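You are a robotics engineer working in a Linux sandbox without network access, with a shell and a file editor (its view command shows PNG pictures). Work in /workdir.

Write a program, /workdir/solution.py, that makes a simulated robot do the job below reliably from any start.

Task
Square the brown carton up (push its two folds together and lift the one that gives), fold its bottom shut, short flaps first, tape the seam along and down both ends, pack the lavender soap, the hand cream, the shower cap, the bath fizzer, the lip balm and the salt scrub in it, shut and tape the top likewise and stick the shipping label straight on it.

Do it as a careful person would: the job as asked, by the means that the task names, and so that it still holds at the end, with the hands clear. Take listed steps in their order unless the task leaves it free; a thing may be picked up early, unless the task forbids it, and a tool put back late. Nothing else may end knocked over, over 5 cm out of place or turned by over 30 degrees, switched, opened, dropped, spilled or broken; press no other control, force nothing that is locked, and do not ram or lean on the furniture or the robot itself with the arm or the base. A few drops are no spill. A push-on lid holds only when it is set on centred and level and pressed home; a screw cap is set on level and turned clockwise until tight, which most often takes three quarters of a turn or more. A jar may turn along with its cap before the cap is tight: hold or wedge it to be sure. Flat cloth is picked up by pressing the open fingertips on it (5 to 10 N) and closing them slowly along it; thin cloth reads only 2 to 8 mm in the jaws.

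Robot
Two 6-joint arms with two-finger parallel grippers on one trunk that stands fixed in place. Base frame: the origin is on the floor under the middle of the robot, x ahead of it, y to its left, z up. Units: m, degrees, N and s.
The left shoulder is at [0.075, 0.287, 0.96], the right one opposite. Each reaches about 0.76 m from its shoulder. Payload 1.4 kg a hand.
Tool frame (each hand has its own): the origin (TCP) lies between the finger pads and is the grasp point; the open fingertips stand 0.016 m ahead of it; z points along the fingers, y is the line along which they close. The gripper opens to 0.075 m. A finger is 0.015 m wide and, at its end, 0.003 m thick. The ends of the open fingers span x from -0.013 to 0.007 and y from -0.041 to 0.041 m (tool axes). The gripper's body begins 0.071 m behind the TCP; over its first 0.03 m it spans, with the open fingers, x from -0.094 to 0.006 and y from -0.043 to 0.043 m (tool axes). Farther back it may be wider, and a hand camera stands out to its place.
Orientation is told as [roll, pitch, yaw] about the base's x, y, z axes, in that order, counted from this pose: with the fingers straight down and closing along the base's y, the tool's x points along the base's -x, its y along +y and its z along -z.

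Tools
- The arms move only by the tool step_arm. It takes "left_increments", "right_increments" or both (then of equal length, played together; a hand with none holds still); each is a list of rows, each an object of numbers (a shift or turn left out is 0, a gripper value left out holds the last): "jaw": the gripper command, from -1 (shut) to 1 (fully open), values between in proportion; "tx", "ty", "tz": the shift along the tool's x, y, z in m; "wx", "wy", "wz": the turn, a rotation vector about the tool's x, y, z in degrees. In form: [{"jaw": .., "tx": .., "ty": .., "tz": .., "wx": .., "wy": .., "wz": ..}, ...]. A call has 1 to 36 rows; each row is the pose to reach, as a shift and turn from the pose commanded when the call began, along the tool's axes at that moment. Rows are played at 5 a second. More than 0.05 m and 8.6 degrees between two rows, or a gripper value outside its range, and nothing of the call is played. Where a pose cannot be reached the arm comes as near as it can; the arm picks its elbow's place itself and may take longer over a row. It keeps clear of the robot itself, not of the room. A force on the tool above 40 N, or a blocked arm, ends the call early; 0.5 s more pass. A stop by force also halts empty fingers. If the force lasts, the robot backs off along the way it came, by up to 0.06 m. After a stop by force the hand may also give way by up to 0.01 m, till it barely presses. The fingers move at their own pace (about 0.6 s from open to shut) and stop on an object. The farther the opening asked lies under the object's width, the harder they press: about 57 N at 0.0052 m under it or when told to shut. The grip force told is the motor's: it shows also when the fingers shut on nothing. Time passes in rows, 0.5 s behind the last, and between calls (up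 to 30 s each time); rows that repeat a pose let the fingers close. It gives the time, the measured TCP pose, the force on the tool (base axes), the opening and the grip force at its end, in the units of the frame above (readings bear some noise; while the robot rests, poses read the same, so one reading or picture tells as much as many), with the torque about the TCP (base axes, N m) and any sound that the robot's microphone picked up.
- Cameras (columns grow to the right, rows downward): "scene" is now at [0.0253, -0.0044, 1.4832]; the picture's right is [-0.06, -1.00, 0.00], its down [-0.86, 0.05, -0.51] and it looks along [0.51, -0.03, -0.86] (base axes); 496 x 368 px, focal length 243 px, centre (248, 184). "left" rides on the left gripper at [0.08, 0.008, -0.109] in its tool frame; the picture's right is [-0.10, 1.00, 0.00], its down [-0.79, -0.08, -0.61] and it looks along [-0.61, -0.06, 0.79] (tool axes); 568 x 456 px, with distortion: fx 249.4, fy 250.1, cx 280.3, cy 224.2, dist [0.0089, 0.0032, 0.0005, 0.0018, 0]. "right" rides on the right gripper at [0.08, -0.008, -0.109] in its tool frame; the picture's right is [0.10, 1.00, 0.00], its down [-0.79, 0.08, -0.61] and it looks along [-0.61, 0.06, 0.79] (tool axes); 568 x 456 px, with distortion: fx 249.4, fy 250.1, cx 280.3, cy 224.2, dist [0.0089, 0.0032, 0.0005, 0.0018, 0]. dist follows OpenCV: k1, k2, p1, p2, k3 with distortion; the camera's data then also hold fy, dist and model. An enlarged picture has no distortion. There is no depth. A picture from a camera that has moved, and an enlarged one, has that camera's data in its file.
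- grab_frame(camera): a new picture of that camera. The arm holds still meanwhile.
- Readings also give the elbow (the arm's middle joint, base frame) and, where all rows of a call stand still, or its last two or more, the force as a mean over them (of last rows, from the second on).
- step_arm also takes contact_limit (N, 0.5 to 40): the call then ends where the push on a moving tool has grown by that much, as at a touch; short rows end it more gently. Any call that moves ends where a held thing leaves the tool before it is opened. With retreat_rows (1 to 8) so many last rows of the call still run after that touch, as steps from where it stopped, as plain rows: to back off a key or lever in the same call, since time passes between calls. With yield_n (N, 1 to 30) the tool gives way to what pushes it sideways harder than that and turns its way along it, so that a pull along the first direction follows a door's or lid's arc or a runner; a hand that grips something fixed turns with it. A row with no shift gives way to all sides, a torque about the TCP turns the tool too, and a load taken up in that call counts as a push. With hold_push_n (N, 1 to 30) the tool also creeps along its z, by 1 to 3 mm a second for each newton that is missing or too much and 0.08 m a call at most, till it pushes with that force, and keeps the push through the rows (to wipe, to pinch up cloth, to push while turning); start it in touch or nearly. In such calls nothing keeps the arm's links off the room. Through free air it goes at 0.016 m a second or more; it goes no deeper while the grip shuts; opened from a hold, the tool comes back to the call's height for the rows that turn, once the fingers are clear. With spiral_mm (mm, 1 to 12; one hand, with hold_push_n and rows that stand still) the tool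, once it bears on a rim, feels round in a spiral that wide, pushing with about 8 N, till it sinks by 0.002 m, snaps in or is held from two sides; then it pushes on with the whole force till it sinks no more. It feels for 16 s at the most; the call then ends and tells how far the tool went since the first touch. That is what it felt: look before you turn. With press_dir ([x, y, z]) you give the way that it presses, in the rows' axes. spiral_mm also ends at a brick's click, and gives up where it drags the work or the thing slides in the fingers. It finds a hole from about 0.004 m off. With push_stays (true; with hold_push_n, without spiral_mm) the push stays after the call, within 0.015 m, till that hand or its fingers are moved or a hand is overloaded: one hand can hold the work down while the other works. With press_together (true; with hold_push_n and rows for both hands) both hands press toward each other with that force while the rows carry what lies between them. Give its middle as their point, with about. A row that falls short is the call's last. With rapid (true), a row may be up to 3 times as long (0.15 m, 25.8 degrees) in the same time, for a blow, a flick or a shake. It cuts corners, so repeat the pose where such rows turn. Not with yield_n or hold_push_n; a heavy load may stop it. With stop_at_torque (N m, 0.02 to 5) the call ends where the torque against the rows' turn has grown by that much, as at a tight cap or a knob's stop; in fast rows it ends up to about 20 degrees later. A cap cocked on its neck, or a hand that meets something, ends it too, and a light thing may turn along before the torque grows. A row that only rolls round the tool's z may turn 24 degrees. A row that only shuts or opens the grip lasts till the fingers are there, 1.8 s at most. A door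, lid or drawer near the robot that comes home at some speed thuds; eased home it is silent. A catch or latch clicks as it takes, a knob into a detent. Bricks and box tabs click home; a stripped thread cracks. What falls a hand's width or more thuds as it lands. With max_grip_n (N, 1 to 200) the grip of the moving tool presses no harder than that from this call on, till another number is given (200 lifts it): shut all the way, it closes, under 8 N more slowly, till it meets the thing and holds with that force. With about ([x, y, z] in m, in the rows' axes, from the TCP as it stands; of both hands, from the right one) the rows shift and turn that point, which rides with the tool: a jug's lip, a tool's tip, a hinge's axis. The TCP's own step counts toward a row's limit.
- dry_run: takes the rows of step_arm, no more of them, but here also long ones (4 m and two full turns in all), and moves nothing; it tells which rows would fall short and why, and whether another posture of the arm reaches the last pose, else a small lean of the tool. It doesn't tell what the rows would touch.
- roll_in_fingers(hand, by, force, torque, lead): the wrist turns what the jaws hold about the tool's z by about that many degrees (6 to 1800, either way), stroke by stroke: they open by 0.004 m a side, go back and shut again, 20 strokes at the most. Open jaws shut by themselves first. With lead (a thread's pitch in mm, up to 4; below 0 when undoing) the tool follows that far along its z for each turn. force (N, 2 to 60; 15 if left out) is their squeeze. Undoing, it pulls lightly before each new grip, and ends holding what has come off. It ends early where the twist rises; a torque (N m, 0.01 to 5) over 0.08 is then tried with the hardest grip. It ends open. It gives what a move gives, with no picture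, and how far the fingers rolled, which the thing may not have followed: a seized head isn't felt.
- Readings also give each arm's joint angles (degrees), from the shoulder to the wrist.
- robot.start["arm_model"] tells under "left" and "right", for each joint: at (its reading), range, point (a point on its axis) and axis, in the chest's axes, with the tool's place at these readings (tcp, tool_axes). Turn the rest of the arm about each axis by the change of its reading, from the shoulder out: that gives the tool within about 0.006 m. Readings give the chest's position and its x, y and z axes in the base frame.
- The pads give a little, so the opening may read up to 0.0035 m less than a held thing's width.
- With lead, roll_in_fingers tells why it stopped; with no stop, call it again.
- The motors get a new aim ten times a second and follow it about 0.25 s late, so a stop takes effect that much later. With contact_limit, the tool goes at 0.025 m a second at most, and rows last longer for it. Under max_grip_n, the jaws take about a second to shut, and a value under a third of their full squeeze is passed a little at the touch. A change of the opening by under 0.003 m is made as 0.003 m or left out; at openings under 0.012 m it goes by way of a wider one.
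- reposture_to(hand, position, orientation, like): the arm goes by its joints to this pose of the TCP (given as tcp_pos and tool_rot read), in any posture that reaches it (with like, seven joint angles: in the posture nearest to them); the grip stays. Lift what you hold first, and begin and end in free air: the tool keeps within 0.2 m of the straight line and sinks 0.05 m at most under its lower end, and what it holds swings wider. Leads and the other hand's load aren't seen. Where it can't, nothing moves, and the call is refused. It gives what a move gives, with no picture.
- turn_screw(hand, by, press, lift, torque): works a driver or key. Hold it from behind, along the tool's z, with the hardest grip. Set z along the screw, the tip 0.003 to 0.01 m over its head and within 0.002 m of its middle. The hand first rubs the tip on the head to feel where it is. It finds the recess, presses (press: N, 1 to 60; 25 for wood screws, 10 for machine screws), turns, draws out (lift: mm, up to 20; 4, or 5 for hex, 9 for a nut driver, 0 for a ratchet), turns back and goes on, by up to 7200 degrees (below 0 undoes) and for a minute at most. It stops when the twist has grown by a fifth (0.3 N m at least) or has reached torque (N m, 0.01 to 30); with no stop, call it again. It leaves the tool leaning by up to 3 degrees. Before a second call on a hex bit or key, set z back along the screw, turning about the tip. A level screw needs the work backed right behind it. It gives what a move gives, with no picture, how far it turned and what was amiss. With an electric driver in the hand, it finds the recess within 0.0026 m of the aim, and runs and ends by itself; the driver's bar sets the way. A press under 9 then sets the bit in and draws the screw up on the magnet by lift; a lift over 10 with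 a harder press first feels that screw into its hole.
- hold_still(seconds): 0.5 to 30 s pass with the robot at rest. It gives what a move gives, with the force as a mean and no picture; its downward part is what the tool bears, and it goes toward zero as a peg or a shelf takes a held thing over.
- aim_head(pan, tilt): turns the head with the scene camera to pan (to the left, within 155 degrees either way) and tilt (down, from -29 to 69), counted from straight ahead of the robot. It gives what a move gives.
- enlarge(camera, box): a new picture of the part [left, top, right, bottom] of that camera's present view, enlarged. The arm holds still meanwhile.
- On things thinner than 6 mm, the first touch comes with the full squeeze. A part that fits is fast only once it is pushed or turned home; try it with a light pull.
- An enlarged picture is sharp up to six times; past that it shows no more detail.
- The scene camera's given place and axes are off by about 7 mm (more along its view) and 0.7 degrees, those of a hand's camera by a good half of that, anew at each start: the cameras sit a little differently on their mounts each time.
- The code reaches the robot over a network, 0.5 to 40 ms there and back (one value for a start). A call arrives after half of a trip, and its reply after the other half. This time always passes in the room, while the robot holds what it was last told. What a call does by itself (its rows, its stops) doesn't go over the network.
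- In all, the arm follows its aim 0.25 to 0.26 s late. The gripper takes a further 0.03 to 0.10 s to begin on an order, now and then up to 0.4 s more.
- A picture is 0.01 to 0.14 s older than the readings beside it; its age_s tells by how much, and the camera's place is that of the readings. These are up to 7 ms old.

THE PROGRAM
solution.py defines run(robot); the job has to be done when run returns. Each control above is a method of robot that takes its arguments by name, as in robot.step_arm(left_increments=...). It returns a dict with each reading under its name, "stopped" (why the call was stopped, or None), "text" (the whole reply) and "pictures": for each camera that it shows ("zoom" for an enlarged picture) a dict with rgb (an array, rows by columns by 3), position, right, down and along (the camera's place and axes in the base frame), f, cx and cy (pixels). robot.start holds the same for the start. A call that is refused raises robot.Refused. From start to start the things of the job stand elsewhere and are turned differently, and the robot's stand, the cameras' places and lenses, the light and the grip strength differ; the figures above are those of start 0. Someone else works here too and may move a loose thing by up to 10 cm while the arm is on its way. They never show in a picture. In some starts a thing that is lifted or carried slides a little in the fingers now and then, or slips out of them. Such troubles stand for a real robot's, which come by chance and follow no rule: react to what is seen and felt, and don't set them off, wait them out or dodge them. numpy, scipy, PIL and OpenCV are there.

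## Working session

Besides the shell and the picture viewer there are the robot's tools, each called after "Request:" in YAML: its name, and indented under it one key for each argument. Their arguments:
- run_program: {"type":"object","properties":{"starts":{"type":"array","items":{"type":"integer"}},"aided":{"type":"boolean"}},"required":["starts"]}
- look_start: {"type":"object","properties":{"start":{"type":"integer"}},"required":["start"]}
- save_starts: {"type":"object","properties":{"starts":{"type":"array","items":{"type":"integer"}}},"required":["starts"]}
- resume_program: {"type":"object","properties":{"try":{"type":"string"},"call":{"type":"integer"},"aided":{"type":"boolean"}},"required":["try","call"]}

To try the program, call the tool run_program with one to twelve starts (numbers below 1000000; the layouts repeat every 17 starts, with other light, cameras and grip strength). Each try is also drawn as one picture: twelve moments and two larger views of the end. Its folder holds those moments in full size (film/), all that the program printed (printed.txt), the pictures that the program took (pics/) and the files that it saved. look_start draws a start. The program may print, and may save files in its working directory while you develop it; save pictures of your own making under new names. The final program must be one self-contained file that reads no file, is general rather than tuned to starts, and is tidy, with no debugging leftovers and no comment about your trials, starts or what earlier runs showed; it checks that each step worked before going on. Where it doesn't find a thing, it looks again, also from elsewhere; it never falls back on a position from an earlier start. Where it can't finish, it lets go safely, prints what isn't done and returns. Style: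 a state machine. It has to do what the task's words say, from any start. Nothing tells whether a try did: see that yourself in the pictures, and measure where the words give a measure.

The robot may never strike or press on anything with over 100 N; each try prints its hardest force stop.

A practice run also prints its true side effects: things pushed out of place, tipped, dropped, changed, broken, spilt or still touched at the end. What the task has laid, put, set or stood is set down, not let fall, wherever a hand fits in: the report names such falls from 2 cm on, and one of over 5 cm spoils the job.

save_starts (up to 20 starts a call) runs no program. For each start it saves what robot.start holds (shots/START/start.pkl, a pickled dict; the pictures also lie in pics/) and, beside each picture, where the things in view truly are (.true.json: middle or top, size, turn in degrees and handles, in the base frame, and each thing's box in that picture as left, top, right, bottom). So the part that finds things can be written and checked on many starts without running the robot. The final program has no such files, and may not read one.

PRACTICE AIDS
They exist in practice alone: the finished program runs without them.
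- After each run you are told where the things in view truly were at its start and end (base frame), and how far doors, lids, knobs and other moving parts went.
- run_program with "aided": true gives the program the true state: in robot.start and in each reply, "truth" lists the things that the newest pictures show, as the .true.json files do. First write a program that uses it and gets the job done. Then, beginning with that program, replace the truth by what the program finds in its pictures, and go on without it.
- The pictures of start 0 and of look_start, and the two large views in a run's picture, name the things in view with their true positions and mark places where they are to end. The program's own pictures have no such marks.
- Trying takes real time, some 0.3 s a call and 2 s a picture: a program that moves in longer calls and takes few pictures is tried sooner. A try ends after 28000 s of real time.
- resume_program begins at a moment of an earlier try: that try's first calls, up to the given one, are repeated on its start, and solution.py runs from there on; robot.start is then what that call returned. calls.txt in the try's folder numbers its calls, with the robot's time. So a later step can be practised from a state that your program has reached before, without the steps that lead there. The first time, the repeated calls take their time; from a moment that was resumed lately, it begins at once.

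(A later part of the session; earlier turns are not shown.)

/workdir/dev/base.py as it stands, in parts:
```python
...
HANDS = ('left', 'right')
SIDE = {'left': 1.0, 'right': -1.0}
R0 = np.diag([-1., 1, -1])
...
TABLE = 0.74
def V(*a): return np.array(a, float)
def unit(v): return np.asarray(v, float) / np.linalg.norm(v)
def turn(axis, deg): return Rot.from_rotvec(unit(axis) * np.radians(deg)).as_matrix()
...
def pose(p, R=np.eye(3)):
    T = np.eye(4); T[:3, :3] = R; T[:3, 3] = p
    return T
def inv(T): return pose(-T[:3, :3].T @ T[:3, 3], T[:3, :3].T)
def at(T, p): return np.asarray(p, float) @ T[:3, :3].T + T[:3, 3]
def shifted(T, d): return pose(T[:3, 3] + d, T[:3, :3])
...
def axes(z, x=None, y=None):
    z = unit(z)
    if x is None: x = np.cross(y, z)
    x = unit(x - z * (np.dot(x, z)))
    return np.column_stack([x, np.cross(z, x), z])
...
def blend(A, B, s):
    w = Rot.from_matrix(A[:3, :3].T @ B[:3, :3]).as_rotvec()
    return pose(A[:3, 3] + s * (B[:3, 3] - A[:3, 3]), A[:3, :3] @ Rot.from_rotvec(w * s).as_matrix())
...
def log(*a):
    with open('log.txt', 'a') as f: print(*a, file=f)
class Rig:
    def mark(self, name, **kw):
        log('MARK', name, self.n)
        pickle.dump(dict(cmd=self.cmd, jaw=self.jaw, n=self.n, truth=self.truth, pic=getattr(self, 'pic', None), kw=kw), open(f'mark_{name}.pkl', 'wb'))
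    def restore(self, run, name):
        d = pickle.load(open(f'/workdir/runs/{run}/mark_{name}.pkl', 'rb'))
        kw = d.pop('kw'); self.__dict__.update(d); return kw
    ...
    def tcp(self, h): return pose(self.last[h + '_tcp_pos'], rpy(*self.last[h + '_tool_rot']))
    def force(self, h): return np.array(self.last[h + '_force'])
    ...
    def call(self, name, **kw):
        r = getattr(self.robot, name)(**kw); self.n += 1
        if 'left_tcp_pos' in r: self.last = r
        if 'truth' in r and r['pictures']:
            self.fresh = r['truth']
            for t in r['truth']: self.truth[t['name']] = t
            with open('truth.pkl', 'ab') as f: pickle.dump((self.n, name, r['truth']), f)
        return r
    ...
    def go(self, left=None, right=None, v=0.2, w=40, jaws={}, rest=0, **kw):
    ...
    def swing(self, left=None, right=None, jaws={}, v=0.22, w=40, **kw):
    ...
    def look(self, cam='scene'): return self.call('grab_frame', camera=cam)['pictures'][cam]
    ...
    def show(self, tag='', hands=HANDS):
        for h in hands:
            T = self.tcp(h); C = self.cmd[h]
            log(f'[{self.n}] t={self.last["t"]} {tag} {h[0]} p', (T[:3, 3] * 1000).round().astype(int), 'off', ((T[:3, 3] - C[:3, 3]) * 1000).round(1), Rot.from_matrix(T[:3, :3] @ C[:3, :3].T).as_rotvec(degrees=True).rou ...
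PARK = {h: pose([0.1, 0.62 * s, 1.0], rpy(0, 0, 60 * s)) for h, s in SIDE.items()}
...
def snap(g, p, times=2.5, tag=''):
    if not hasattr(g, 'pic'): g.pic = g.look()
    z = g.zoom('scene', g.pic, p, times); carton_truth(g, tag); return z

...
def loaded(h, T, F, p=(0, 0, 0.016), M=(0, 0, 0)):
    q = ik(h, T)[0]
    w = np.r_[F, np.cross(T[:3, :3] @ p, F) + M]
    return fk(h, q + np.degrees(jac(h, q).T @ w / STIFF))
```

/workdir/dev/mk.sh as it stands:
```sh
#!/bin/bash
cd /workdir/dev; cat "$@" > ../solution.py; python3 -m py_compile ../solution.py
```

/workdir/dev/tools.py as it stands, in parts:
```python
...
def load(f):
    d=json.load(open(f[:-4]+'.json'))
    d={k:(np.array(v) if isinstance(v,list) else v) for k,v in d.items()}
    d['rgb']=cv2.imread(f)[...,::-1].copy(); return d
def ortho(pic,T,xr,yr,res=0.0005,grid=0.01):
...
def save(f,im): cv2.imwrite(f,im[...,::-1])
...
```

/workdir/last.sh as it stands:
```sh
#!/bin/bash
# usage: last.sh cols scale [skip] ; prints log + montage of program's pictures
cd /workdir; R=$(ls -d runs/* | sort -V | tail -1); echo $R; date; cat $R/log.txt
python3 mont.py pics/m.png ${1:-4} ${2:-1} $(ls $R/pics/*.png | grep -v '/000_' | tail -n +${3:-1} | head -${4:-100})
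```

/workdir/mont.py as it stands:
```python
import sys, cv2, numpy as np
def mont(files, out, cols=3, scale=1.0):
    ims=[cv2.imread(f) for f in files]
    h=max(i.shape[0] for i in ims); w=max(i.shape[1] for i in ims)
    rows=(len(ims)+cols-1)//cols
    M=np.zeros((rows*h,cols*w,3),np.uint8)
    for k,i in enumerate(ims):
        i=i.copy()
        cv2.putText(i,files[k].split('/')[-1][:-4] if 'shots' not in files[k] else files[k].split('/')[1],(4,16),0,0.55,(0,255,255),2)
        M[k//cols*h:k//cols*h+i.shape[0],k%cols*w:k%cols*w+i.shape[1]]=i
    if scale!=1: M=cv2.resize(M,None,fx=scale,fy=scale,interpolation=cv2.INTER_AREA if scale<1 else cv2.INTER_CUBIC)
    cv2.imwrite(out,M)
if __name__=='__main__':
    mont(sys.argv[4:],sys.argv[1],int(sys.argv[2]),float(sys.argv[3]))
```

View /workdir/pics/m.png

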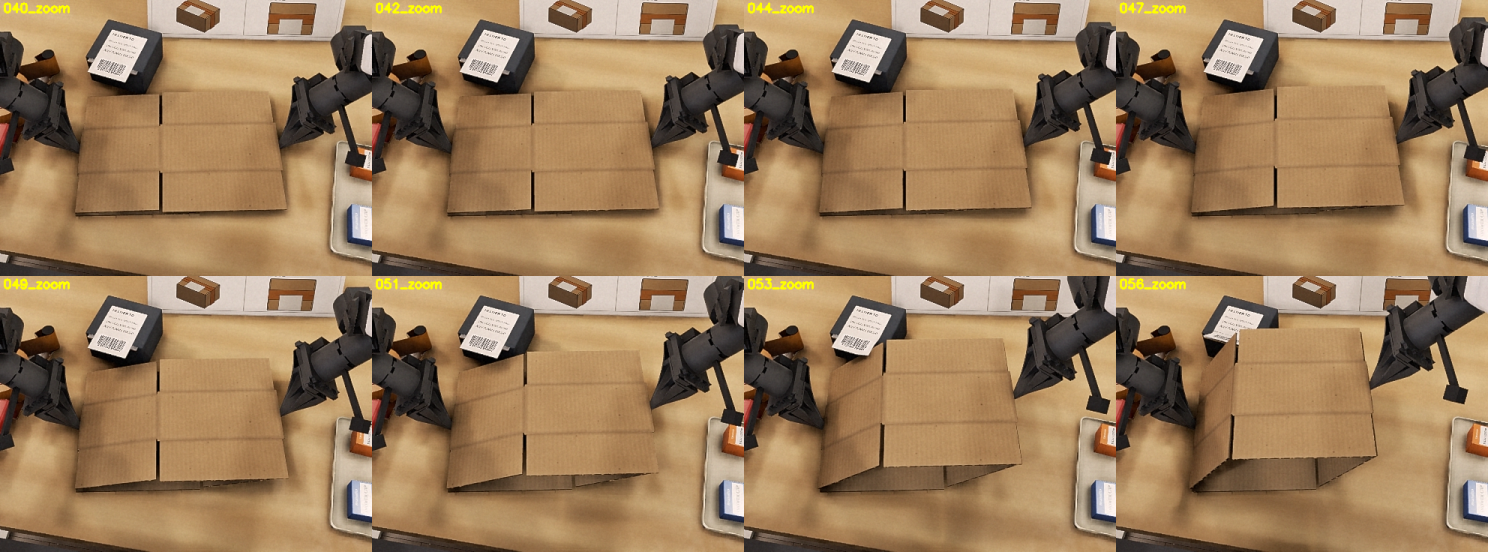

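```bash
cd /workdir/dev
cat > e9.py <<'EOF'
def run(robot):
    g=Rig(robot); g.restore('012_start11','a55')
    C=pose([0.426,0.149,TABLE],turn(Z,11)); ex,ey=C[:3,0],C[:3,1]
    def tip(p,R): return pose(at(C,p)-R[:,2]*0.016,R)
    def where(h): return at(inv(C),at(g.tcp(h),[0,0,0.016]))
    RR=axes(-Z*np.cos(.7)+ey*np.sin(.7),x=-ex)
    mid=at(C,[0,-0.02,0.08])
    def arc(th,r=0.14):
        t=np.radians(th); return tip([0,-0.11-r*np.cos(t)-0.003*np.sin(t),0.0035+r*np.sin(t)],RR)
    for seq in ((65,75),(65,55,45,35,25),(45,65,80,90),(75,60,45,35),(60,80,90,100,110),(95,80,65,50),(70,90,110,125),(110,95,80,65)):
        g.go(None,[arc(t) for t in seq],v=0.08,rest=2); log(seq[-1],where('left'),where('right'),g.force('left'),g.force('right'))
        snap(g,mid)
    g.call('hold_still',seconds=20); snap(g,mid)
    g.mark('sq')
EOF
./mk.sh base.py e9.py
```

```text
(no output)
```

Request:
resume_program:
  try: "012_start11"
  call: 45
  aided: true

```text
start 11: the program ran to its end; ended at 101 s after 18 calls; force stops 0; side effects: none; picture: runs/013_start11/film.png
truly, at the start (base frame, m): lavender soap middle [0.336, -0.424, 0.758], turned -1.0 degrees; brown carton inside top [0.382, 0.14, 0.818], turned -79.0 degrees; hand cream middle [0.356, -0.34, 0.759], turned -7.0 degrees; shower cap middle [0.342, -0.254, 0.757], turned -1.0 degrees; bath fizzer middle [0.457, -0.262, 0.762], turned -7.0 degrees; lip balm middle [0.459, -0.347, 0.754], turned -4.0 degrees; salt scrub middle [0.441, -0.428, 0.762], turned -4.0 degrees; shipping label middle [0.589, 0.221, 0.815], turned -99.0 degrees; brown carton front bottom flap middle [0.339, 0.132, 0.742], turned to 0.0 degrees (shut 90.0, open 0.0); brown carton back bottom flap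 middle [0.367, -0.015, 0.751], turned to 0.0 degrees (shut 90.0, open 0.0); brown carton left bottom flap middle [0.336, 0.167, 0.748], turned to 0.0 degrees (shut 90.0, open 0.0); brown carton right bottom flap middle [0.377, -0.049, 0.744], turned to -0.0 degrees (shut 90.0, open 0.0); gift tray middle [0.391, -0.342, 0.745], turned -4.0 degrees; brown carton back wall middle [0.454, 0.001, 0.751], turned to 178.0 degrees (shut 90.0, open 0.0); brown carton left wall middle [0.419, 0.183, 0.748], turned to 2.0 degrees (shut 90.0, open 0.0); brown carton right wall middle [0.461, -0.034, 0.744], turned to 2.0 degrees (shut 90.0, open 0.0)
truly, at the end (base frame, m): brown carton middle [0.413, 0.129, 0.742], turned -80.0 degrees; brown carton inside top [0.369, 0.121, 0.818], turned -80.0 degrees; hand cream middle [0.356, -0.34, 0.759], turned -7.0 degrees; shower cap middle [0.342, -0.254, 0.757], turned -1.0 degrees; bath fizzer middle [0.457, -0.262, 0.762], turned -7.0 degrees; lip balm middle [0.459, -0.347, 0.754], turned -4.0 degrees; salt scrub middle [0.441, -0.428, 0.762], turned -4.0 degrees; shipping label middle [0.589, 0.221, 0.815], turned -99.0 degrees; brown carton left wall middle [0.396, 0.223, 0.817], turned to 77.3 degrees (shut 90.0, open 0.0); brown carton right wall middle [0.435, 0.003, 0.816], turned to 77.3 degrees (shut 90.0, open 0.0); brown carton left top flap middle [0.48, 0.237, 0.817], turned to 1.4 degrees (shut 90.0, open 0.0); brown carton right top flap middle [0.519, 0.018, 0.816], turned to -0.0 degrees (shut 90.0, open 0.0); brown carton left bottom flap middle [0.312, 0.208, 0.817], turned to -0.1 degrees (shut 90.0, open 0.0); brown carton right bottom flap middle [0.351, -0.012, 0.816], turned to 0.4 degrees (shut 90.0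, open 0.0); brown carton back wall middle [0.419, 0.097, 0.892], turned to 102.7 degrees (shut 90.0, open 0.0); brown carton front top flap middle [0.5, 0.144, 0.742], turned to 0.1 degrees (shut 90.0, open 0.0)
truly, parts that move: brown carton front bottom flap turns from 90 (shut) to 0 (open) degrees: 0 at the start, 0 to 0 on the way, 0 at the end; brown carton back bottom flap turns from 90 (shut) to 0 (open) degrees: 0 at the start, 0 to 0 on the way, 0 at the end; brown carton left bottom flap turns from 90 (shut) to 0 (open) degrees: 0 at the start, -0.1 to 0 on the way, -0.1 at the end; brown carton right bottom flap turns from 90 (shut) to 0 (open) degrees: -0 at the start, -0 to 0.4 on the way, 0.4 at the end; brown carton back wall turns from 90 (shut) to 0 (open) degrees: 178 at the start, 45 to 178 on the way, 102.7 at the end; brown carton left wall turns from 90 (shut) to 0 (open) degrees: 2 at the start, 2 to 135 on the way, 77.3 at the end; brown carton right wall turns from 90 (shut) to 0 (open) degrees: 2 at the start, 2 to 135 on the way, 77.3 at the end; brown carton left top flap turns from 90 (shut) to 0 (open) degrees: 0 at the start, -7.7 to 5.3 on the way, 1.4 at the end
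```

```bash
cd /workdir; ./last.sh 5 0.6
```

```text
runs/013_start11
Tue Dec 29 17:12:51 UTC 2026
75 [-0.0003  0.1098  0.0018] [-0.0001 -0.1497  0.147 ] [-2.8  6.6  3.6] [-2.7 -5.4  7.5]
    :[0.427, 0.148, 0.743]y-79t1 bT=0.0 bw=106.4 inside:[0.384, 0.139, 0.82]y-79t lB=0.0 lT=0.0 lw=73.6 rB=-0.0 rT=-0.0 rw=73.6
25 [-0.0034  0.1073  0.003 ] [ 0.0017 -0.2403  0.0654] [-2.4  4.   2.1] [ 1.8 -2.   4.1]
    :[0.416, 0.149, 0.75]y-76t4 bT=0.0 bw=151.7 fT=0.0 inside:[0.372, 0.133, 0.826]y-76t lB=-0.1 lT=-7.7 lw=28.3 rB=0.4 rw=28.3
90 [-0.0001  0.1072  0.002 ] [-0.0048 -0.1104  0.1545] [-2.1  3.9  2.1] [-0.4 -2.   6.3]
    :[0.418, 0.15, 0.75]y-77t4 bT=0.0 bw=88.3 inside:[0.376, 0.134, 0.827]y-77t lB=-0.1 lT=-1.3 lw=91.7 rB=0.4 rT=-0.0 rw=91.7
35 [-0.      0.107   0.0021] [ 0.0003 -0.2277  0.0864] [-1.9  3.2  1.2] [ 2.6 -2.1  2.5]
    :[0.418, 0.15, 0.75]y-77t4 bB=0.0 bT=0.0 bw=141.8 inside:[0.376, 0.134, 0.826]y-77t lB=-0.1 lT=-2.3 lw=38.2 rB=0.4 rw=38.2
110 [0.0018 0.105  0.0032] [-0.0064 -0.0599  0.1466] [-0.8  2.6 -0.3] [-6.1 -3.5  3.9]
    :[0.421, 0.139, 0.753]y-77t6 bT=-0.4 bw=62.7 inside:[0.379, 0.121, 0.829]y-77t lB=-0.1 lT=5.3 lw=117.3 rB=0.4 rT=-0.0 rw=117.3
50 [0.0012 0.1023 0.0051] [ 0.0001 -0.2028  0.1116] [-0.8  0.5  0.1] [0.3 0.1 1.7]
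    :[0.418, 0.142, 0.748]y-79t4 bT=-0.4 bw=124.3 inside:[0.375, 0.129, 0.825]y-79t lB=-0.1 lT=1.4 lw=55.7 rB=0.4 rT=-0.0 rw=55.7
125 [0.0014 0.1064 0.0027] [ 0.0004 -0.0442  0.1169] [-2.3  6.  -1.4] [-0.6 -9.   4.2]
    :[0.416, 0.121, 0.756]y-80t7 bT=-1.7 bw=45.0 inside:[0.373, 0.104, 0.831]y-80t lB=-0.1 lT=4.6 lw=135.0 rB=0.4 rT=-0.0 rw=135.0
65 [0.0006 0.1015 0.0055] [ 0.0001 -0.1728  0.1273] [-0.9  0.   0.6] [3.8 1.  0. ]
    :[0.413, 0.129, 0.742]y-80t0 bT=-1.2 bw=102.7 inside:[0.369, 0.121, 0.818]y-80t lB=-0.1 lT=1.4 lw=77.3 rB=0.4 rT=-0.0 rw=77.3
    :[0.413, 0.129, 0.742]y-80t0 bT=-1.2 bw=102.7 inside:[0.369, 0.121, 0.818]y-80t lB=-0.1 lT=1.4 lw=77.3 rB=0.4 rT=-0.0 rw=77.3
MARK sq 63
```

View /workdir/pics/m.png

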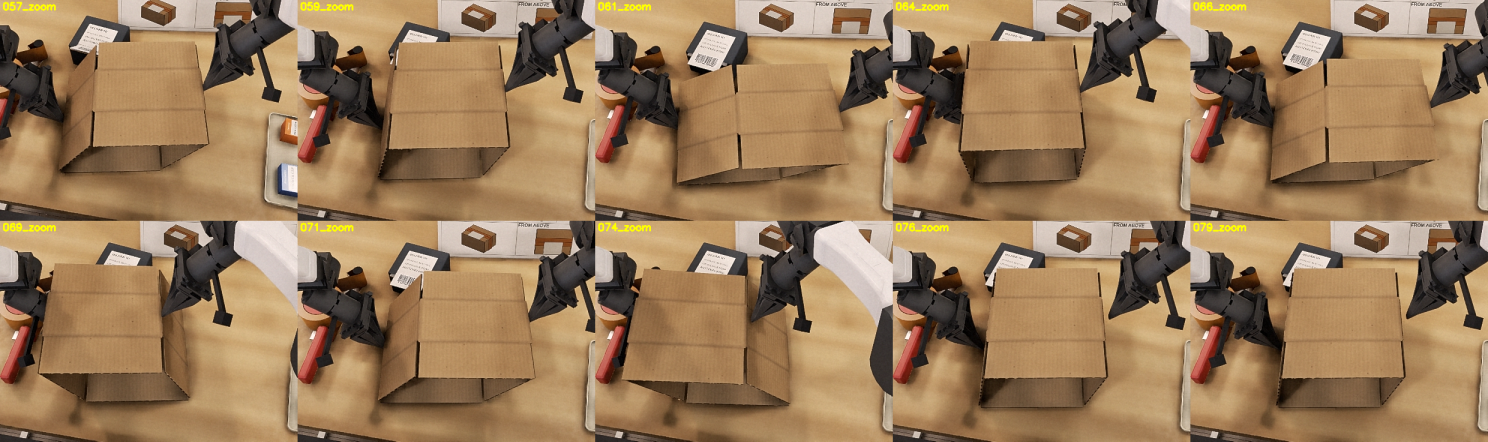

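```bash
cd /workdir/dev
cat > /tmp/v.py <<'EOF'
exec(open('/workdir/dev/tools.py').read())
ims=[]
for s in [0,1,2,4,5,6,7,8,9,10,11,12]:
    p=load(f'/workdir/runs/009_start{s}/pics/004_scene.png')
    T=pose([0,0,0.745],turn(Z,-90))
    im=ortho(p,T,(-0.7,0.6),(0.1,0.8),res=0.0026,grid=0)
    for x in np.arange(0.2,0.8,0.1): cv2.line(im,(0,int((0.8-x)/0.0026)),(8,int((0.8-x)/0.0026)),(0,255,0),1)
    for y in np.arange(-0.6,0.61,0.1): cv2.line(im,(int((0.7-y)/0.0026),0),(int((0.7-y)/0.0026),14 if abs(y)<0.01 else 6),(0,255,0),1)
    cv2.putText(im,str(s),(12,22),0,0.7,(255,255,0),2)
    ims.append(im)
save('/workdir/pics/v.png',np.vstack([np.hstack(ims[i:i+3]) for i in range(0,12,3)]))
EOF
python3 /tmp/v.py
```

```text
Traceback (most recent call last):
  File "/tmp/v.py", line 4, in <module>
    p=load(f'/workdir/runs/009_start{s}/pics/004_scene.png')
  File "<string>", line 4, in load
FileNotFoundError: [Errno 2] No such file or directory: '/workdir/runs/009_start1/pics/004_scene.json'
```

View /workdir/pics/v.png

```text
The path /workdir/pics/v.png does not exist. Please provide a valid path.
```

```bash
cd /workdir/dev; sed -i "s#p=load(f'/workdir/runs/009_start{s}/pics/004_scene.png')#p=load(sorted(glob.glob(f'/workdir/runs/009_start{s}/pics/*_scene.png'))[-1])#" /tmp/v.py; python3 /tmp/v.py
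```

```text
(no output)
```

View /workdir/pics/v.png

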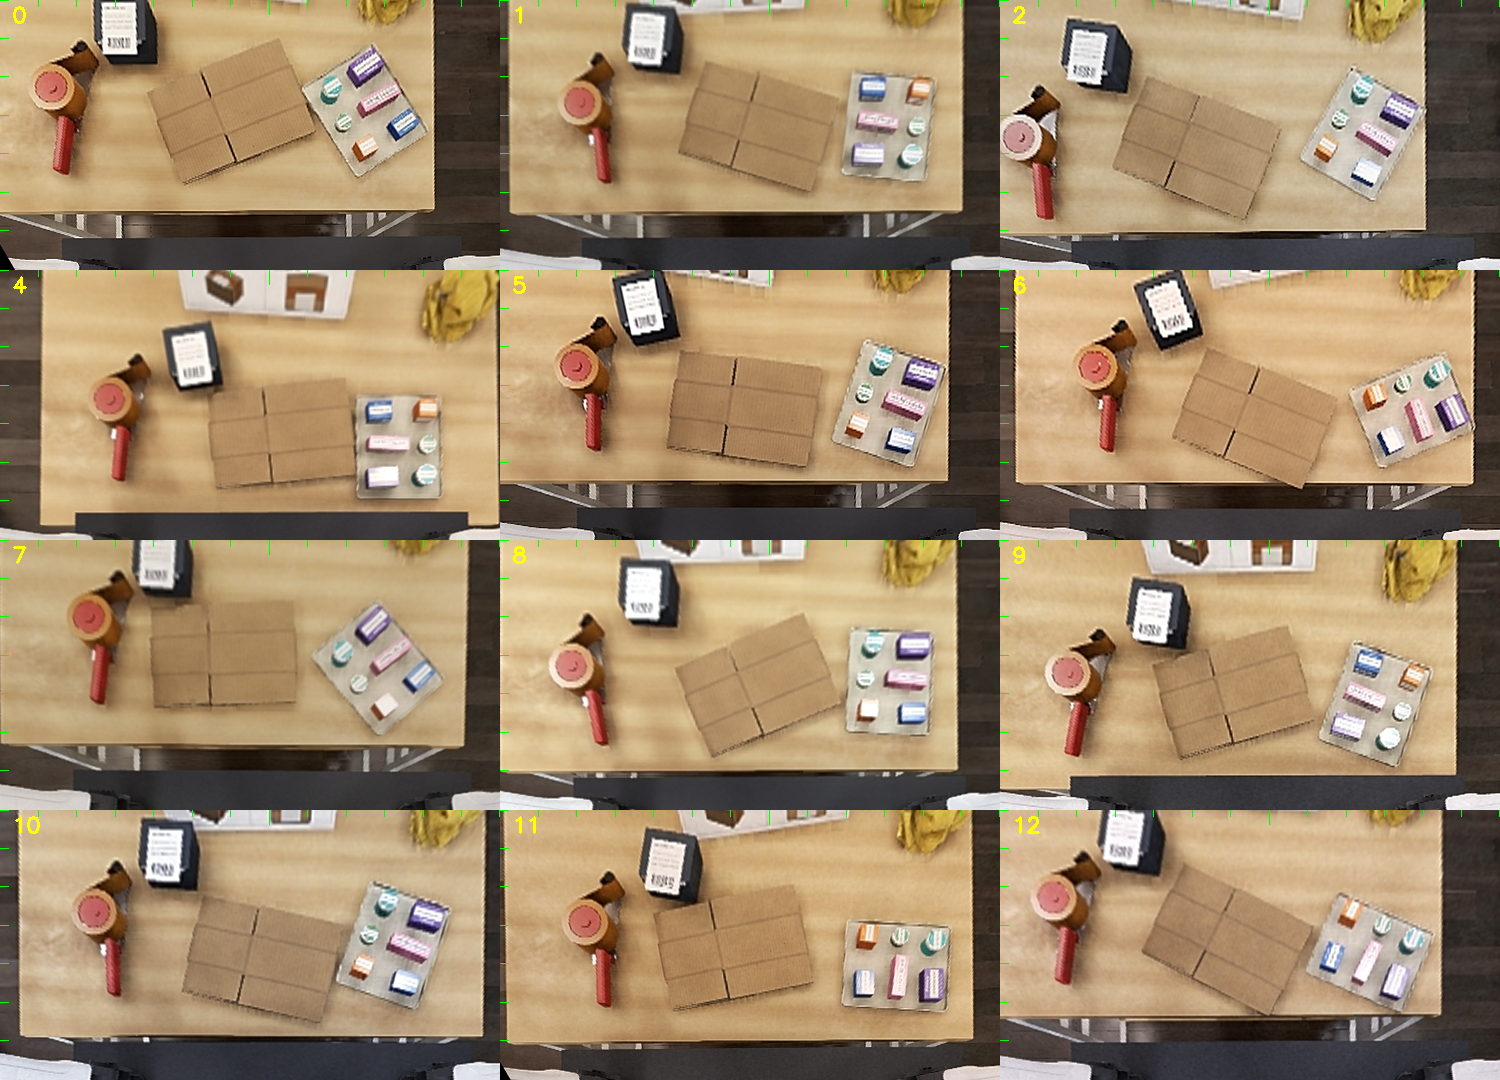

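```bash
cd /workdir/dev; cat > s1.py <<'EOF'

def tip(p, R, side=0.0):
    """Tool pose whose fingertip (or the one at tool y = side) is at p."""
    return pose(np.asarray(p, float) - R @ V(0, side, 0.016), R)
def tip_of(T, side=0.0): return at(T, [0, side, 0.016])
def carton_frame(g):
    t = g.truth['brown carton']; c = t['centre']
    return pose([c[0], c[1], TABLE], turn(Z, t['yaw'] + 90))
def touch(g, h, d, dist, limit=4):
    r = g.go(**{h: shifted(g.cmd[h], np.asarray(d) * dist)}, v=0.02, contact_limit=limit)
    return bool(r['stopped'])
def park(g):
    g.call('aim_head', pan=0, tilt=55)
    g.swing(PARK['left'], PARK['right'])
def drag(g, C, D):
    spots = {'left': V(0, 0.08, 0.008), 'right': V(0, -0.13, 0.012)}
    def hands(F, up): return [tip(at(F, spots[h]) + Z * up, F[:3, :3] @ R0) for h in HANDS]
    g.swing(*hands(C, 0.12), jaws={h: -1 for h in HANDS})
    g.go(*hands(C, 0.01))
    g.go(*hands(C, -0.004), v=0.03, rest=1); g.show('pressed')
    way = [hands(blend(C, D, s), -0.004) for s in np.linspace(0, 1, 5)[1:]]
    g.go([w[0] for w in way], [w[1] for w in way], v=0.06, w=15, rest=1); g.show('dragged')
    g.go(*hands(D, 0.08))
def square(g, C, dl=0.0015, dr=0.0075, F0=32):
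    ex, ey = C[:3, 0], C[:3, 1]
    def lean(deg): return axes(turn(ex, deg) @ -Z, x=-ex)
    RL, RR = lean(-35), lean(40)
    W = 0.034; low = -W / 2 - 0.0015
    def L(y, z): return tip(at(C, [0, y, z]), RL)
    def Rt(y, z, R=RR): return tip(at(C, [0, y, z]), R, low)
    def where(h): return at(inv(C), tip_of(g.tcp(h), low * (h == 'right')))
    g.go(L(0.128, 0.07), Rt(-0.278, 0.07), jaws={'left': -1, 'right': W / 0.0375 - 1})
    g.go(L(0.128, 0.012), Rt(-0.278, 0.012), v=0.1)
    z0 = {}
    for h in HANDS:
        touch(g, h, -Z, 0.025); z0[h] = where(h)[2]
    log('table', z0)
    zl, zr = z0['left'] + dl, z0['right'] + dr
    cl, cr = zl, zr
    g.go(L(0.125, cl + 0.006), Rt(-0.275, cr + 0.006), v=0.05)
    for k in range(3):
        g.go(L(0.125 - 0.004 * k, cl), Rt(-0.275 + 0.005 * k, cr), v=0.05)
        cl += 0.7 * (zl - where('left')[2]); cr += 0.7 * (zr - where('right')[2])
    A = L(0.108, cl)
    g.go(A, Rt(-0.254, cr), v=0.03, rest=1); log('in', where('left'), where('right'), g.force('left'), g.force('right'))
    def stage(th, F, r=0.15):
        t = np.radians(th)
        B = Rt(-0.106 - r * np.cos(t) - 0.006 * np.sin(t), cr + r * np.sin(t) - 0.005)
        d = unit(ey * (0.22 + 0.15 * np.cos(t)) - Z * 0.075 * np.sin(t))
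        return loaded('left', A, -ey * F - Z * (2 + F * 0.05)), loaded('right', B, d * F, p=(0, low, 0.016))
    for seq in (((2, F0),), ((4, F0), (7, F0 * 0.9), (10, 22)), ((15, 15), (25, 9, 0.147), (40, 5, 0.142), (55, 4, 0.138), (70, 3, 0.135)), ((80, 3, 0.132), (90, 3, 0.13))):
        way = [stage(*s) for s in seq]
        g.go([w[0] for w in way], [w[1] for w in way], v=0.05, rest=1); log(seq[-1], where('left'), where('right'), g.force('left'), g.force('right'))
        snap(g, at(C, [0, -0.03, 0.06]))
    return z0
def fork(C, th, dz=0.0, W=0.034):
    t = np.radians(th); ex = C[:3, 0]
    corner = V(0, -0.11 - 0.15 * np.cos(t), 0.0035 + 0.15 * np.sin(t))
    lean = 90 - th / 2
    R = axes(turn(ex, lean) @ -Z, x=-ex)
    depth = W / 2 / np.tan(t / 2) - 0.0035 / np.sin(t / 2)
    return tip(at(C, corner) + R[:, 2] * depth + Z * dz, R)
EOF
cat > e10.py <<'EOF'
def run(robot):
    g=Rig(robot); park(g); g.pic=g.look(); snap(g,V(0.42,0.15,0.75))
    C=pose([0.426,0.149,TABLE],turn(Z,11)); D=pose([0.37,0.16,TABLE])
    drag(g,C,D); snap(g,D[:3,3]); g.mark('dragged')
    t=g.truth['brown carton left wall']; log(t); log(g.truth['brown carton inside'])
    i=g.truth['brown carton inside']; yaw=i['yaw']+90; C=pose([*i['top'][:2],TABLE],turn(Z,yaw)); C=shifted(C,C[:3,0]*0.0445); log(C)
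    z0=square(g,C); g.mark('ninety',C=C,z0=z0)
    dz=z0['right']
    def step(seq,left=None,d=-0.003):
        g.go(left,[fork(C,t,dz+d) for t in seq],v=0.06,rest=1); g.show(str(seq[-1])); snap(g,at(C,[0,0,0.06]))
    step([90,97,103])
    g.go(shifted(g.cmd['left'],V(0,0.05,0.03)),v=0.08); g.go(shifted(g.cmd['left'],V(0,0.1,0.16))); snap(g,at(C,[0,0,0.06]))
    step([110,120,130,140],d=0)
    step([130,120,110,100,90,80],d=0.004)
    g.go(None,shifted(g.cmd['right'],V(0,-0.04,0.04))); snap(g,at(C,[0,0,0.06]))
    g.mark('sq',C=C,z0=z0)
EOF
./mk.sh base.py s1.py e10.py
```

```text
(no output)
```

Request:
run_program:
  starts: [11]
  aided: true

```text
start 11: the program crashed; ended at 5 s after 5 calls; force stops 0; side effects: none; picture: runs/014_start11/film.png
truly, at the start (base frame, m): lavender soap middle [0.336, -0.424, 0.758], turned -1.0 degrees; brown carton inside top [0.382, 0.14, 0.818], turned -79.0 degrees; hand cream middle [0.356, -0.34, 0.759], turned -7.0 degrees; shower cap middle [0.342, -0.254, 0.757], turned -1.0 degrees; bath fizzer middle [0.457, -0.262, 0.762], turned -7.0 degrees; lip balm middle [0.459, -0.347, 0.754], turned -4.0 degrees; salt scrub middle [0.441, -0.428, 0.762], turned -4.0 degrees; shipping label middle [0.589, 0.221, 0.815], turned -99.0 degrees; brown carton front bottom flap middle [0.339, 0.132, 0.742], turned to 0.0 degrees (shut 90.0, open 0.0); brown carton back bottom flap middle [0.367, -0.015, 0.751], turned to 0.0 degrees (shut 90.0, open 0.0); brown carton left bottom flap middle [0.336, 0.167, 0.748], turned to 0.0 degrees (shut 90.0, open 0.0); brown carton right bottom flap middle [0.377, -0.049, 0.744], turned to -0.0 degrees (shut 90.0, open 0.0); gift tray middle [0.391, -0.342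, 0.745], turned -4.0 degrees; brown carton back wall middle [0.454, 0.001, 0.751], turned to 178.0 degrees (shut 90.0, open 0.0); brown carton left wall middle [0.419, 0.183, 0.748], turned to 2.0 degrees (shut 90.0, open 0.0); brown carton right wall middle [0.461, -0.034, 0.744], turned to 2.0 degrees (shut 90.0, open 0.0)
truly, at the end (base frame, m): lavender soap middle [0.336, -0.424, 0.758], turned -1.0 degrees; brown carton inside top [0.382, 0.14, 0.818], turned -79.0 degrees; hand cream middle [0.356, -0.34, 0.759], turned -7.0 degrees; shower cap middle [0.342, -0.254, 0.757], turned -1.0 degrees; bath fizzer middle [0.457, -0.262, 0.762], turned -7.0 degrees; lip balm middle [0.459, -0.347, 0.754], turned -4.0 degrees; salt scrub middle [0.441, -0.428, 0.762], turned -4.0 degrees; shipping label middle [0.589, 0.221, 0.815], turned -99.0 degrees
truly, parts that move: brown carton front bottom flap turns from 90 (shut) to 0 (open) degrees: 0 at the start, 0 to 0 on the way, 0 at the end; brown carton back bottom flap turns from 90 (shut) to 0 (open) degrees: 0 at the start, 0 to 0 on the way, 0 at the end; brown carton left bottom flap turns from 90 (shut) to 0 (open) degrees: 0 at the start, 0 to 0 on the way, 0 at the end; brown carton right bottom flap turns from 90 (shut) to 0 (open) degrees: -0 at the start, -0 to -0 on the way, -0 at the end; brown carton back wall turns from 90 (shut) to 0 (open) degrees: 178 at the start, 178 to 178 on the way, 178 at the end; brown carton left wall turns from 90 (shut) to 0 (open) degrees: 2 at the start, 2 to 2 on the way, 2 at the end; brown carton right wall turns from 90 (shut) to 0 (open) degrees: 2 at the start, 2 to 2 on the way, 2 at the end
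Traceback (most recent call last):
  File "solution.py", line 250, in run
    drag(g,C,D); snap(g,D[:3,3]); g.mark('dragged')
    ~~~~^^^^^^^
  File "solution.py", line 202, in drag
    g.swing(*hands(C, 0.12), jaws={h: -1 for h in HANDS})
    ~~~~~~~^^^^^^^^^^^^^^^^^^^^^^^^^^^^^^^^^^^^^^^^^^^^^^
  File "solution.py", line 142, in swing
    return self.play(paths, jaws, **kw)
           ~~~~~~~~~^^^^^^^^^^^^^^^^^^^
  File "solution.py", line 110, in play
    r = self.call('step_arm', **args, **kw)
  File "solution.py", line 91, in call
    r = getattr(self.robot, name)(**kw); self.n += 1
Refused: row 23 steps farther than a row can; nothing moved
```

```bash
cd /workdir; ./last.sh 4 0.75 2
```

```text
runs/014_start11
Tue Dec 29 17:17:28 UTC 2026
    inside:[0.382, 0.14, 0.818]y-79t
   UNREACHABLE right [37.2304 72.2281 13.7608 94.0111 90.     26.2304] -35.15142445990516
```

View /workdir/pics/m.png

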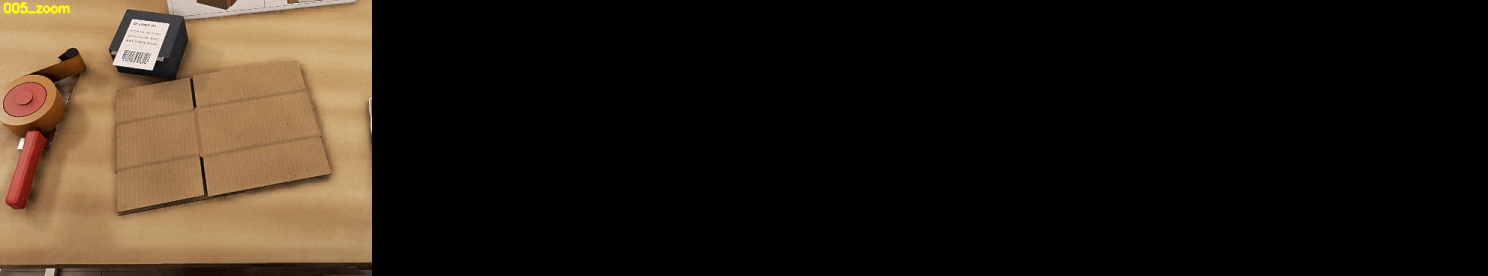

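```bash
cd /workdir/dev; python3 - <<'EOF'
s=open('s1.py').read()
s=s.replace("return [tip(at(F, spots[h]) + Z * up, F[:3, :3] @ R0) for h in HANDS]","return [tip(at(F, spots[h]) + Z * up, F[:3, :3] @ turn(X, -30 * SIDE[h]) @ turn(Y, -10) @ R0) for h in HANDS]")
open('s1.py','w').write(s)
EOF
./mk.sh base.py s1.py e10.py
```

```text
(no output)
```

Request:
run_program:
  starts: [11]
  aided: true

```text
start 11: the program ran to its end; ended at 48 s after 38 calls; force stops 0; side effects: none; picture: runs/015_start11/film.png
truly, at the start (base frame, m): lavender soap middle [0.336, -0.424, 0.758], turned -1.0 degrees; brown carton inside top [0.382, 0.14, 0.818], turned -79.0 degrees; hand cream middle [0.356, -0.34, 0.759], turned -7.0 degrees; shower cap middle [0.342, -0.254, 0.757], turned -1.0 degrees; bath fizzer middle [0.457, -0.262, 0.762], turned -7.0 degrees; lip balm middle [0.459, -0.347, 0.754], turned -4.0 degrees; salt scrub middle [0.441, -0.428, 0.762], turned -4.0 degrees; shipping label middle [0.589, 0.221, 0.815], turned -99.0 degrees; brown carton front bottom flap middle [0.339, 0.132, 0.742], turned to 0.0 degrees (shut 90.0, open 0.0); brown carton back bottom flap middle [0.367, -0.015, 0.751], turned to 0.0 degrees (shut 90.0, open 0.0); brown carton left bottom flap middle [0.336, 0.167, 0.748], turned to 0.0 degrees (shut 90.0, open 0.0); brown carton right bottom flap middle [0.377, -0.049, 0.744], turned to -0.0 degrees (shut 90.0, open 0.0); gift tray middle [0.391, -0.342, 0.745], turned -4.0 degrees; brown carton back wall middle [0.454, 0.001, 0.751], turned to 178.0 degrees (shut 90.0, open 0.0); brown carton left wall middle [0.419, 0.183, 0.748], turned to 2.0 degrees (shut 90.0, open 0.0); brown carton right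 wall middle [0.461, -0.034, 0.744], turned to 2.0 degrees (shut 90.0, open 0.0)
truly, at the end (base frame, m): brown carton middle [0.399, 0.135, 0.742], turned -83.0 degrees; lavender soap middle [0.336, -0.424, 0.758], turned -1.0 degrees; hand cream middle [0.356, -0.34, 0.759], turned -7.0 degrees; shower cap middle [0.342, -0.254, 0.757], turned -1.0 degrees; bath fizzer middle [0.457, -0.262, 0.762], turned -7.0 degrees; lip balm middle [0.459, -0.347, 0.754], turned -4.0 degrees; salt scrub middle [0.441, -0.428, 0.762], turned -4.0 degrees; shipping label middle [0.589, 0.221, 0.815], turned -99.0 degrees; brown carton right wall middle [0.415, 0.006, 0.816], turned to 75.9 degrees (shut 90.0, open 0.0); brown carton right bottom flap middle [0.331, -0.004, 0.816], turned to -0.0 degrees (shut 90.0, open 0.0); brown carton back wall middle [0.404, 0.099, 0.891], turned to 104.1 degrees (shut 90.0, open 0.0); brown carton right top flap middle [0.499, 0.016, 0.816], turned to -0.0 degrees (shut 90.0, open 0.0); brown carton back bottom flap middle [0.316, 0.089, 0.891], turned to 0.0 degrees (shut 90.0, open 0.0); brown carton back top flap middle [0.492, 0.11, 0.891], turned to 0.0 degrees (shut 90.0, open 0.0); red tape gun middle [0.442, 0.41, 0.769], turned 1.0 degrees; brown carton left wall middle [0.388, 0.228, 0.817], turned to 75.9 degrees (shut 90.0, open 0.0)
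truly, parts that move: brown carton front bottom flap turns from 90 (shut) to 0 (open) degrees: 0 at the start, 0 to 0 on the way, 0 at the end; brown carton back bottom flap turns from 90 (shut) to 0 (open) degrees: 0 at the start, 0 to 0 on the way, 0 at the end; brown carton left bottom flap turns from 90 (shut) to 0 (open) degrees: 0 at the start, 0 to 0 on the way, 0 at the end; brown carton right bottom flap turns from 90 (shut) to 0 (open) degrees: -0 at the start, -0 to -0 on the way, -0 at the end; brown carton back wall turns from 90 (shut) to 0 (open) degrees: 178 at the start, 45 to 178 on the way, 104.1 at the end; brown carton left wall turns from 90 (shut) to 0 (open) degrees: 2 at the start, 2 to 108.7 on the way, 75.9 at the end; brown carton right wall turns from 90 (shut) to 0 (open) degrees: 2 at the start, 2 to 135 on the way, 75.9 at the end; brown carton back top flap turns from 90 (shut) to 0 (open) degrees: 0 at the start, 0 to 0 on the way, 0 at the end
```

```bash
cd /workdir; ./last.sh 4 0.75 2
```

```text
runs/015_start11
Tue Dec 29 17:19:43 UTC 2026
    inside:[0.382, 0.14, 0.818]y-79t
[7] t=13.0 pressed l p [405 234 764] off [-1.1 -1.   6.5] [-1.3  0.4  0. ] F [-2.1  6.  16. ] w 0.0
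[7] t=13.0 pressed r p [449  14 769] off [-0.9  0.7  7.1] [0.7 0.7 0.1] F [ 0.  -3.2  8.6] w 0.0
[8] t=15.3 dragged l p [381 243 764] off [14.1 -5.1  6.3] [-2.4 -3.2  0.9] F [4.7 1.6 8.8] w 0.0
[8] t=15.3 dragged r p [386  30 771] off [18.6  7.9  9.4] [ 2.5 -4.2 -0.8] F [ 3.8 -2.4  5.3] w 0.0
    bB=0.0 bw=178.0 fB=0.0 inside:[0.351, 0.149, 0.818]y-83t lB=0.0 lT=0.0 lw=2.0 rB=-0.0 rw=2.0
MARK dragged 10
{'name': 'brown carton left wall', 'centre': [0.391, 0.189, 0.748], 'moves': 'turns', 'axis': [-0.99, -0.12, 0.0], 'pivot': [0.4, 0.115, 0.749], 'now': 2.0, 'shut_open': [90.0, 0.0]}
{'name': 'brown carton inside', 'top': [0.351, 0.149, 0.818], 'size': [0.208, 0.138], 'yaw': -83.0}
[[ 0.9925 -0.1219  0.      0.3952]
 [ 0.1219  0.9925  0.      0.1544]
 [ 0.      0.      1.      0.74  ]
 [ 0.      0.      0.      1.    ]]
   call 13 | stopped in row 5 (left hand): CONTACT
   call 14 | stopped in row 6 (right hand): CONTACT
table {'left': np.float64(0.004074171545795369), 'right': np.float64(0.00116602232437657)}
in [-0.0012  0.1097  0.0036] [-0.0006 -0.2568  0.0075] [1.5 3.9 0.1] [ 0.6 -2.9  2.7]
(2, 32) [-0.0029  0.1037  0.0053] [ 0.0006 -0.2502  0.0105] [-3.1 25.2  0.7] [  1.7 -23.2   0.1]
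    bB=0.0 bT=0.0 bw=178.0 inside:[0.353, 0.147, 0.819]y-83t lB=0.0 lT=0.0 lw=2.0 rB=-0.0 rw=2.0
(10, 22) [-0.0023  0.1055  0.0045] [ 0.0021 -0.2514  0.0274] [-0.8 16.3  1.9] [  2.2 -15.1  -1.3]
    :[0.397, 0.152, 0.742]y-83t0 bT=0.0 bw=171.5 inside:[0.353, 0.147, 0.818]y-83t lB=0.0 lT=0.0 lw=8.5 rB=-0.0 rw=8.5
(70, 3, 0.135) [-0.0003  0.1137  0.0013] [-0.0001 -0.1543  0.1434] [-1.1  6.5  3.4] [ 0.2 -7.7 14.5]
    :[0.397, 0.156, 0.743]y-83t0 bw=109.6 inside:[0.352, 0.15, 0.819]y-83t lB=0.0 lT=0.0 lw=70.4 rB=-0.0 rT=-0.0 rw=70.4
(90, 3, 0.13) [-0.0004  0.1137  0.0013] [ 0.0005 -0.0942  0.1536] [-0.8  5.8  2.7] [-1.6 -1.8 12.1]
    :[0.397, 0.156, 0.743]y-83t1 bw=85.5 inside:[0.352, 0.15, 0.82]y-83t lB=0.0 lT=0.0 lw=94.5 rB=-0.0 rT=-0.0 rw=94.5
MARK ninety 27
[28] t=37.4 103 l p [380 276 755] off [-0.8  8.3 -3.6] [ 2.1 -0.2  0.3] F [-1.2  6.8  1.5] w 0.0
[28] t=37.4 103 r p [402  86 913] off [-2.5 11.5 19.5] [5.6 1.7 0.6] F [-0.2 -1.6 12. ] w 0.0332
    :[0.397, 0.145, 0.745]y-84t2 bw=71.6 inside:[0.353, 0.139, 0.822]y-84t lB=0.0 lT=4.8 lw=108.4 rB=-0.0 rT=-0.0 rw=108.4
   call 31 | left hand out of reach, approached as far as the arm can: row 5 (row 5: joint 4 at its end (1 is at the shoulder); short by 0.01 m and 0.0 degrees)
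    :[0.397, 0.145, 0.742]y-84t0 bB=0.0 bT=0.0 bw=71.3 inside:[0.353, 0.141, 0.818]y-84t lw=108.7 rB=-0.0 rT=-0.0 rw=108.7
   call 33 | right hand out of reach, approached as far as the arm can: row 9 (row 9: the arm can't take that pose from this posture; short by 0.009 m and 2.0 degrees)
[33] t=42.6 140 l p [381 413 939] off [-0.  -4.9 -9.5] [-0.6 -0.3  0.4] F [-2.  -1.7 -0.1] w 0.0
[33] t=42.6 140 r p [398 148 887] off [ 3.3 -6.3 32.8] [ 9.9  1.1 -0.1] F [-2.1 -3.  11.1] w 0.0335
    :[0.398, 0.132, 0.742]y-84t0 bB=0.0 bT=0.0 bw=45.0 fB=0.0 inside:[0.354, 0.127, 0.818]y-84t rB=-0.0 rT=-0.0 rw=135.0
[35] t=47.0 80 l p [381 413 939] off [-0.  -4.9 -9.5] [-0.6 -0.3  0.4] F [-1.3 -1.8 -0.7] w 0.0
[35] t=47.0 80 r p [413   2 916] off [  1.5 -16.3  19.3] [8.7 2.  0.4] F [ 2.4 -1.2  8.5] w 0.0335
    bB=0.0 bT=0.0 bw=98.7 inside:[0.355, 0.13, 0.818]y-83t lw=81.3 rB=-0.0 rT=-0.0 rw=81.3
    bB=0.0 bT=0.0 bw=104.1 inside:[0.355, 0.13, 0.818]y-83t lw=75.9 rB=-0.0 rT=-0.0 rw=75.9
MARK sq 38
```

View /workdir/pics/m.png

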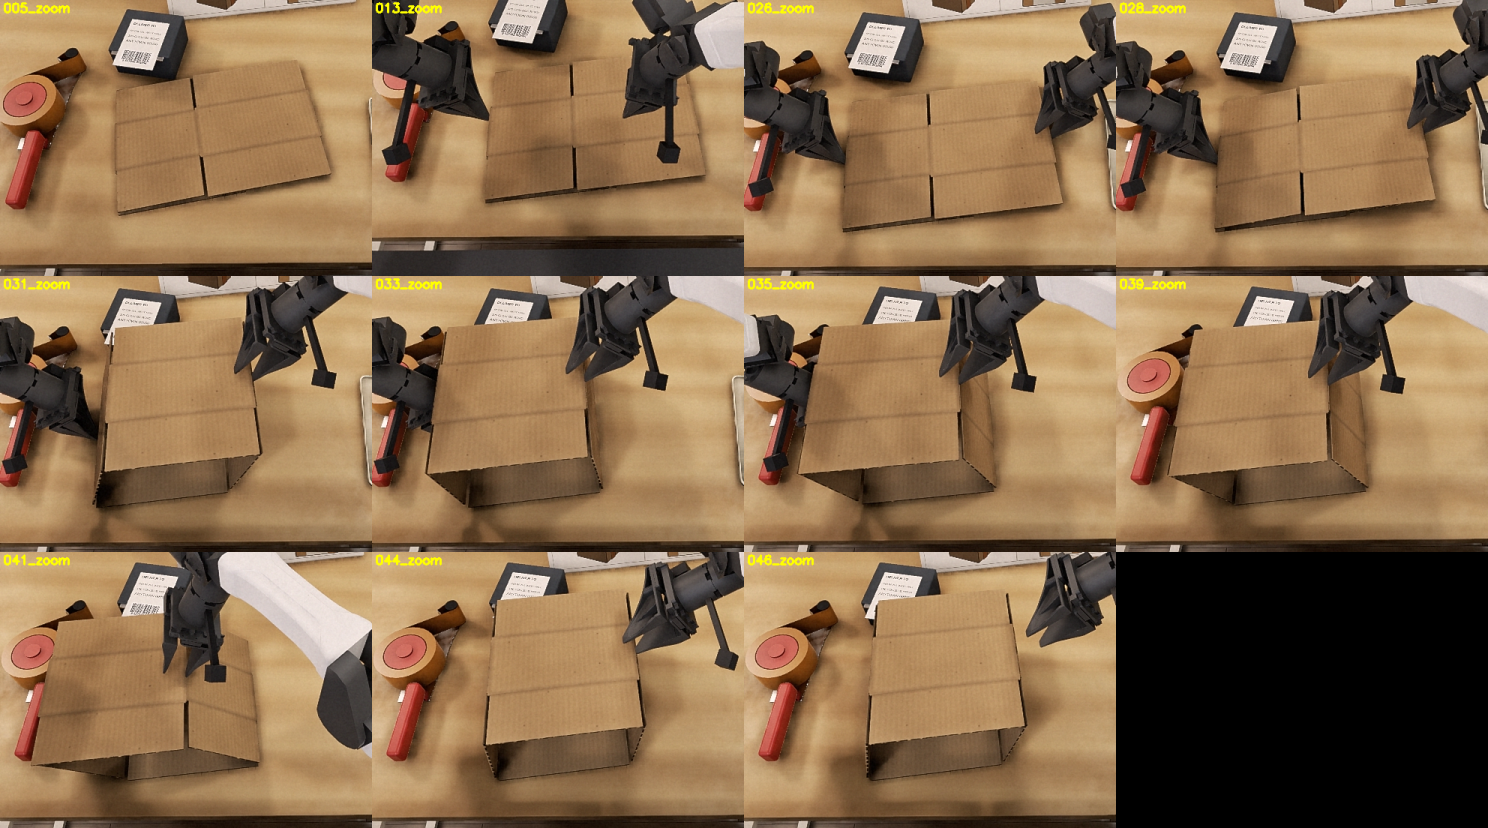

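```bash
cd /workdir/dev
cat > e11.py <<'EOF'
def run(robot):
    g=Rig(robot); kw=g.restore('015_start11','ninety'); C=kw['C']; dz=kw['z0']['right']
    def step(seq,left=None,d=-0.003):
        g.go(left,[fork(C,t,dz+d) for t in seq],v=0.06,rest=1); g.show(str(seq[-1]),['right']); snap(g,at(C,[0,0,0.06]))
    step([90,97,103],d=0.006)
    g.go(shifted(g.cmd['left'],V(0,0.05,0.03)),v=0.08); g.go(shifted(g.cmd['left'],V(0,0.1,0.13)))
    step([110,120,128],d=0.01)
    g.call('hold_still',seconds=30)
    step([120,110,100,90,80,70],d=0.012)
    for k in range(3):
        step([80,90,100,110,120,128],d=0.008)
        step([120,110,100,90,80,70],d=0.012)
    g.go(None,shifted(g.cmd['right'],V(0,-0.04,0.04))); snap(g,at(C,[0,0,0.06]))
    g.mark('sq',C=C)
EOF
./mk.sh base.py s1.py e11.py
```

```text
(no output)
```

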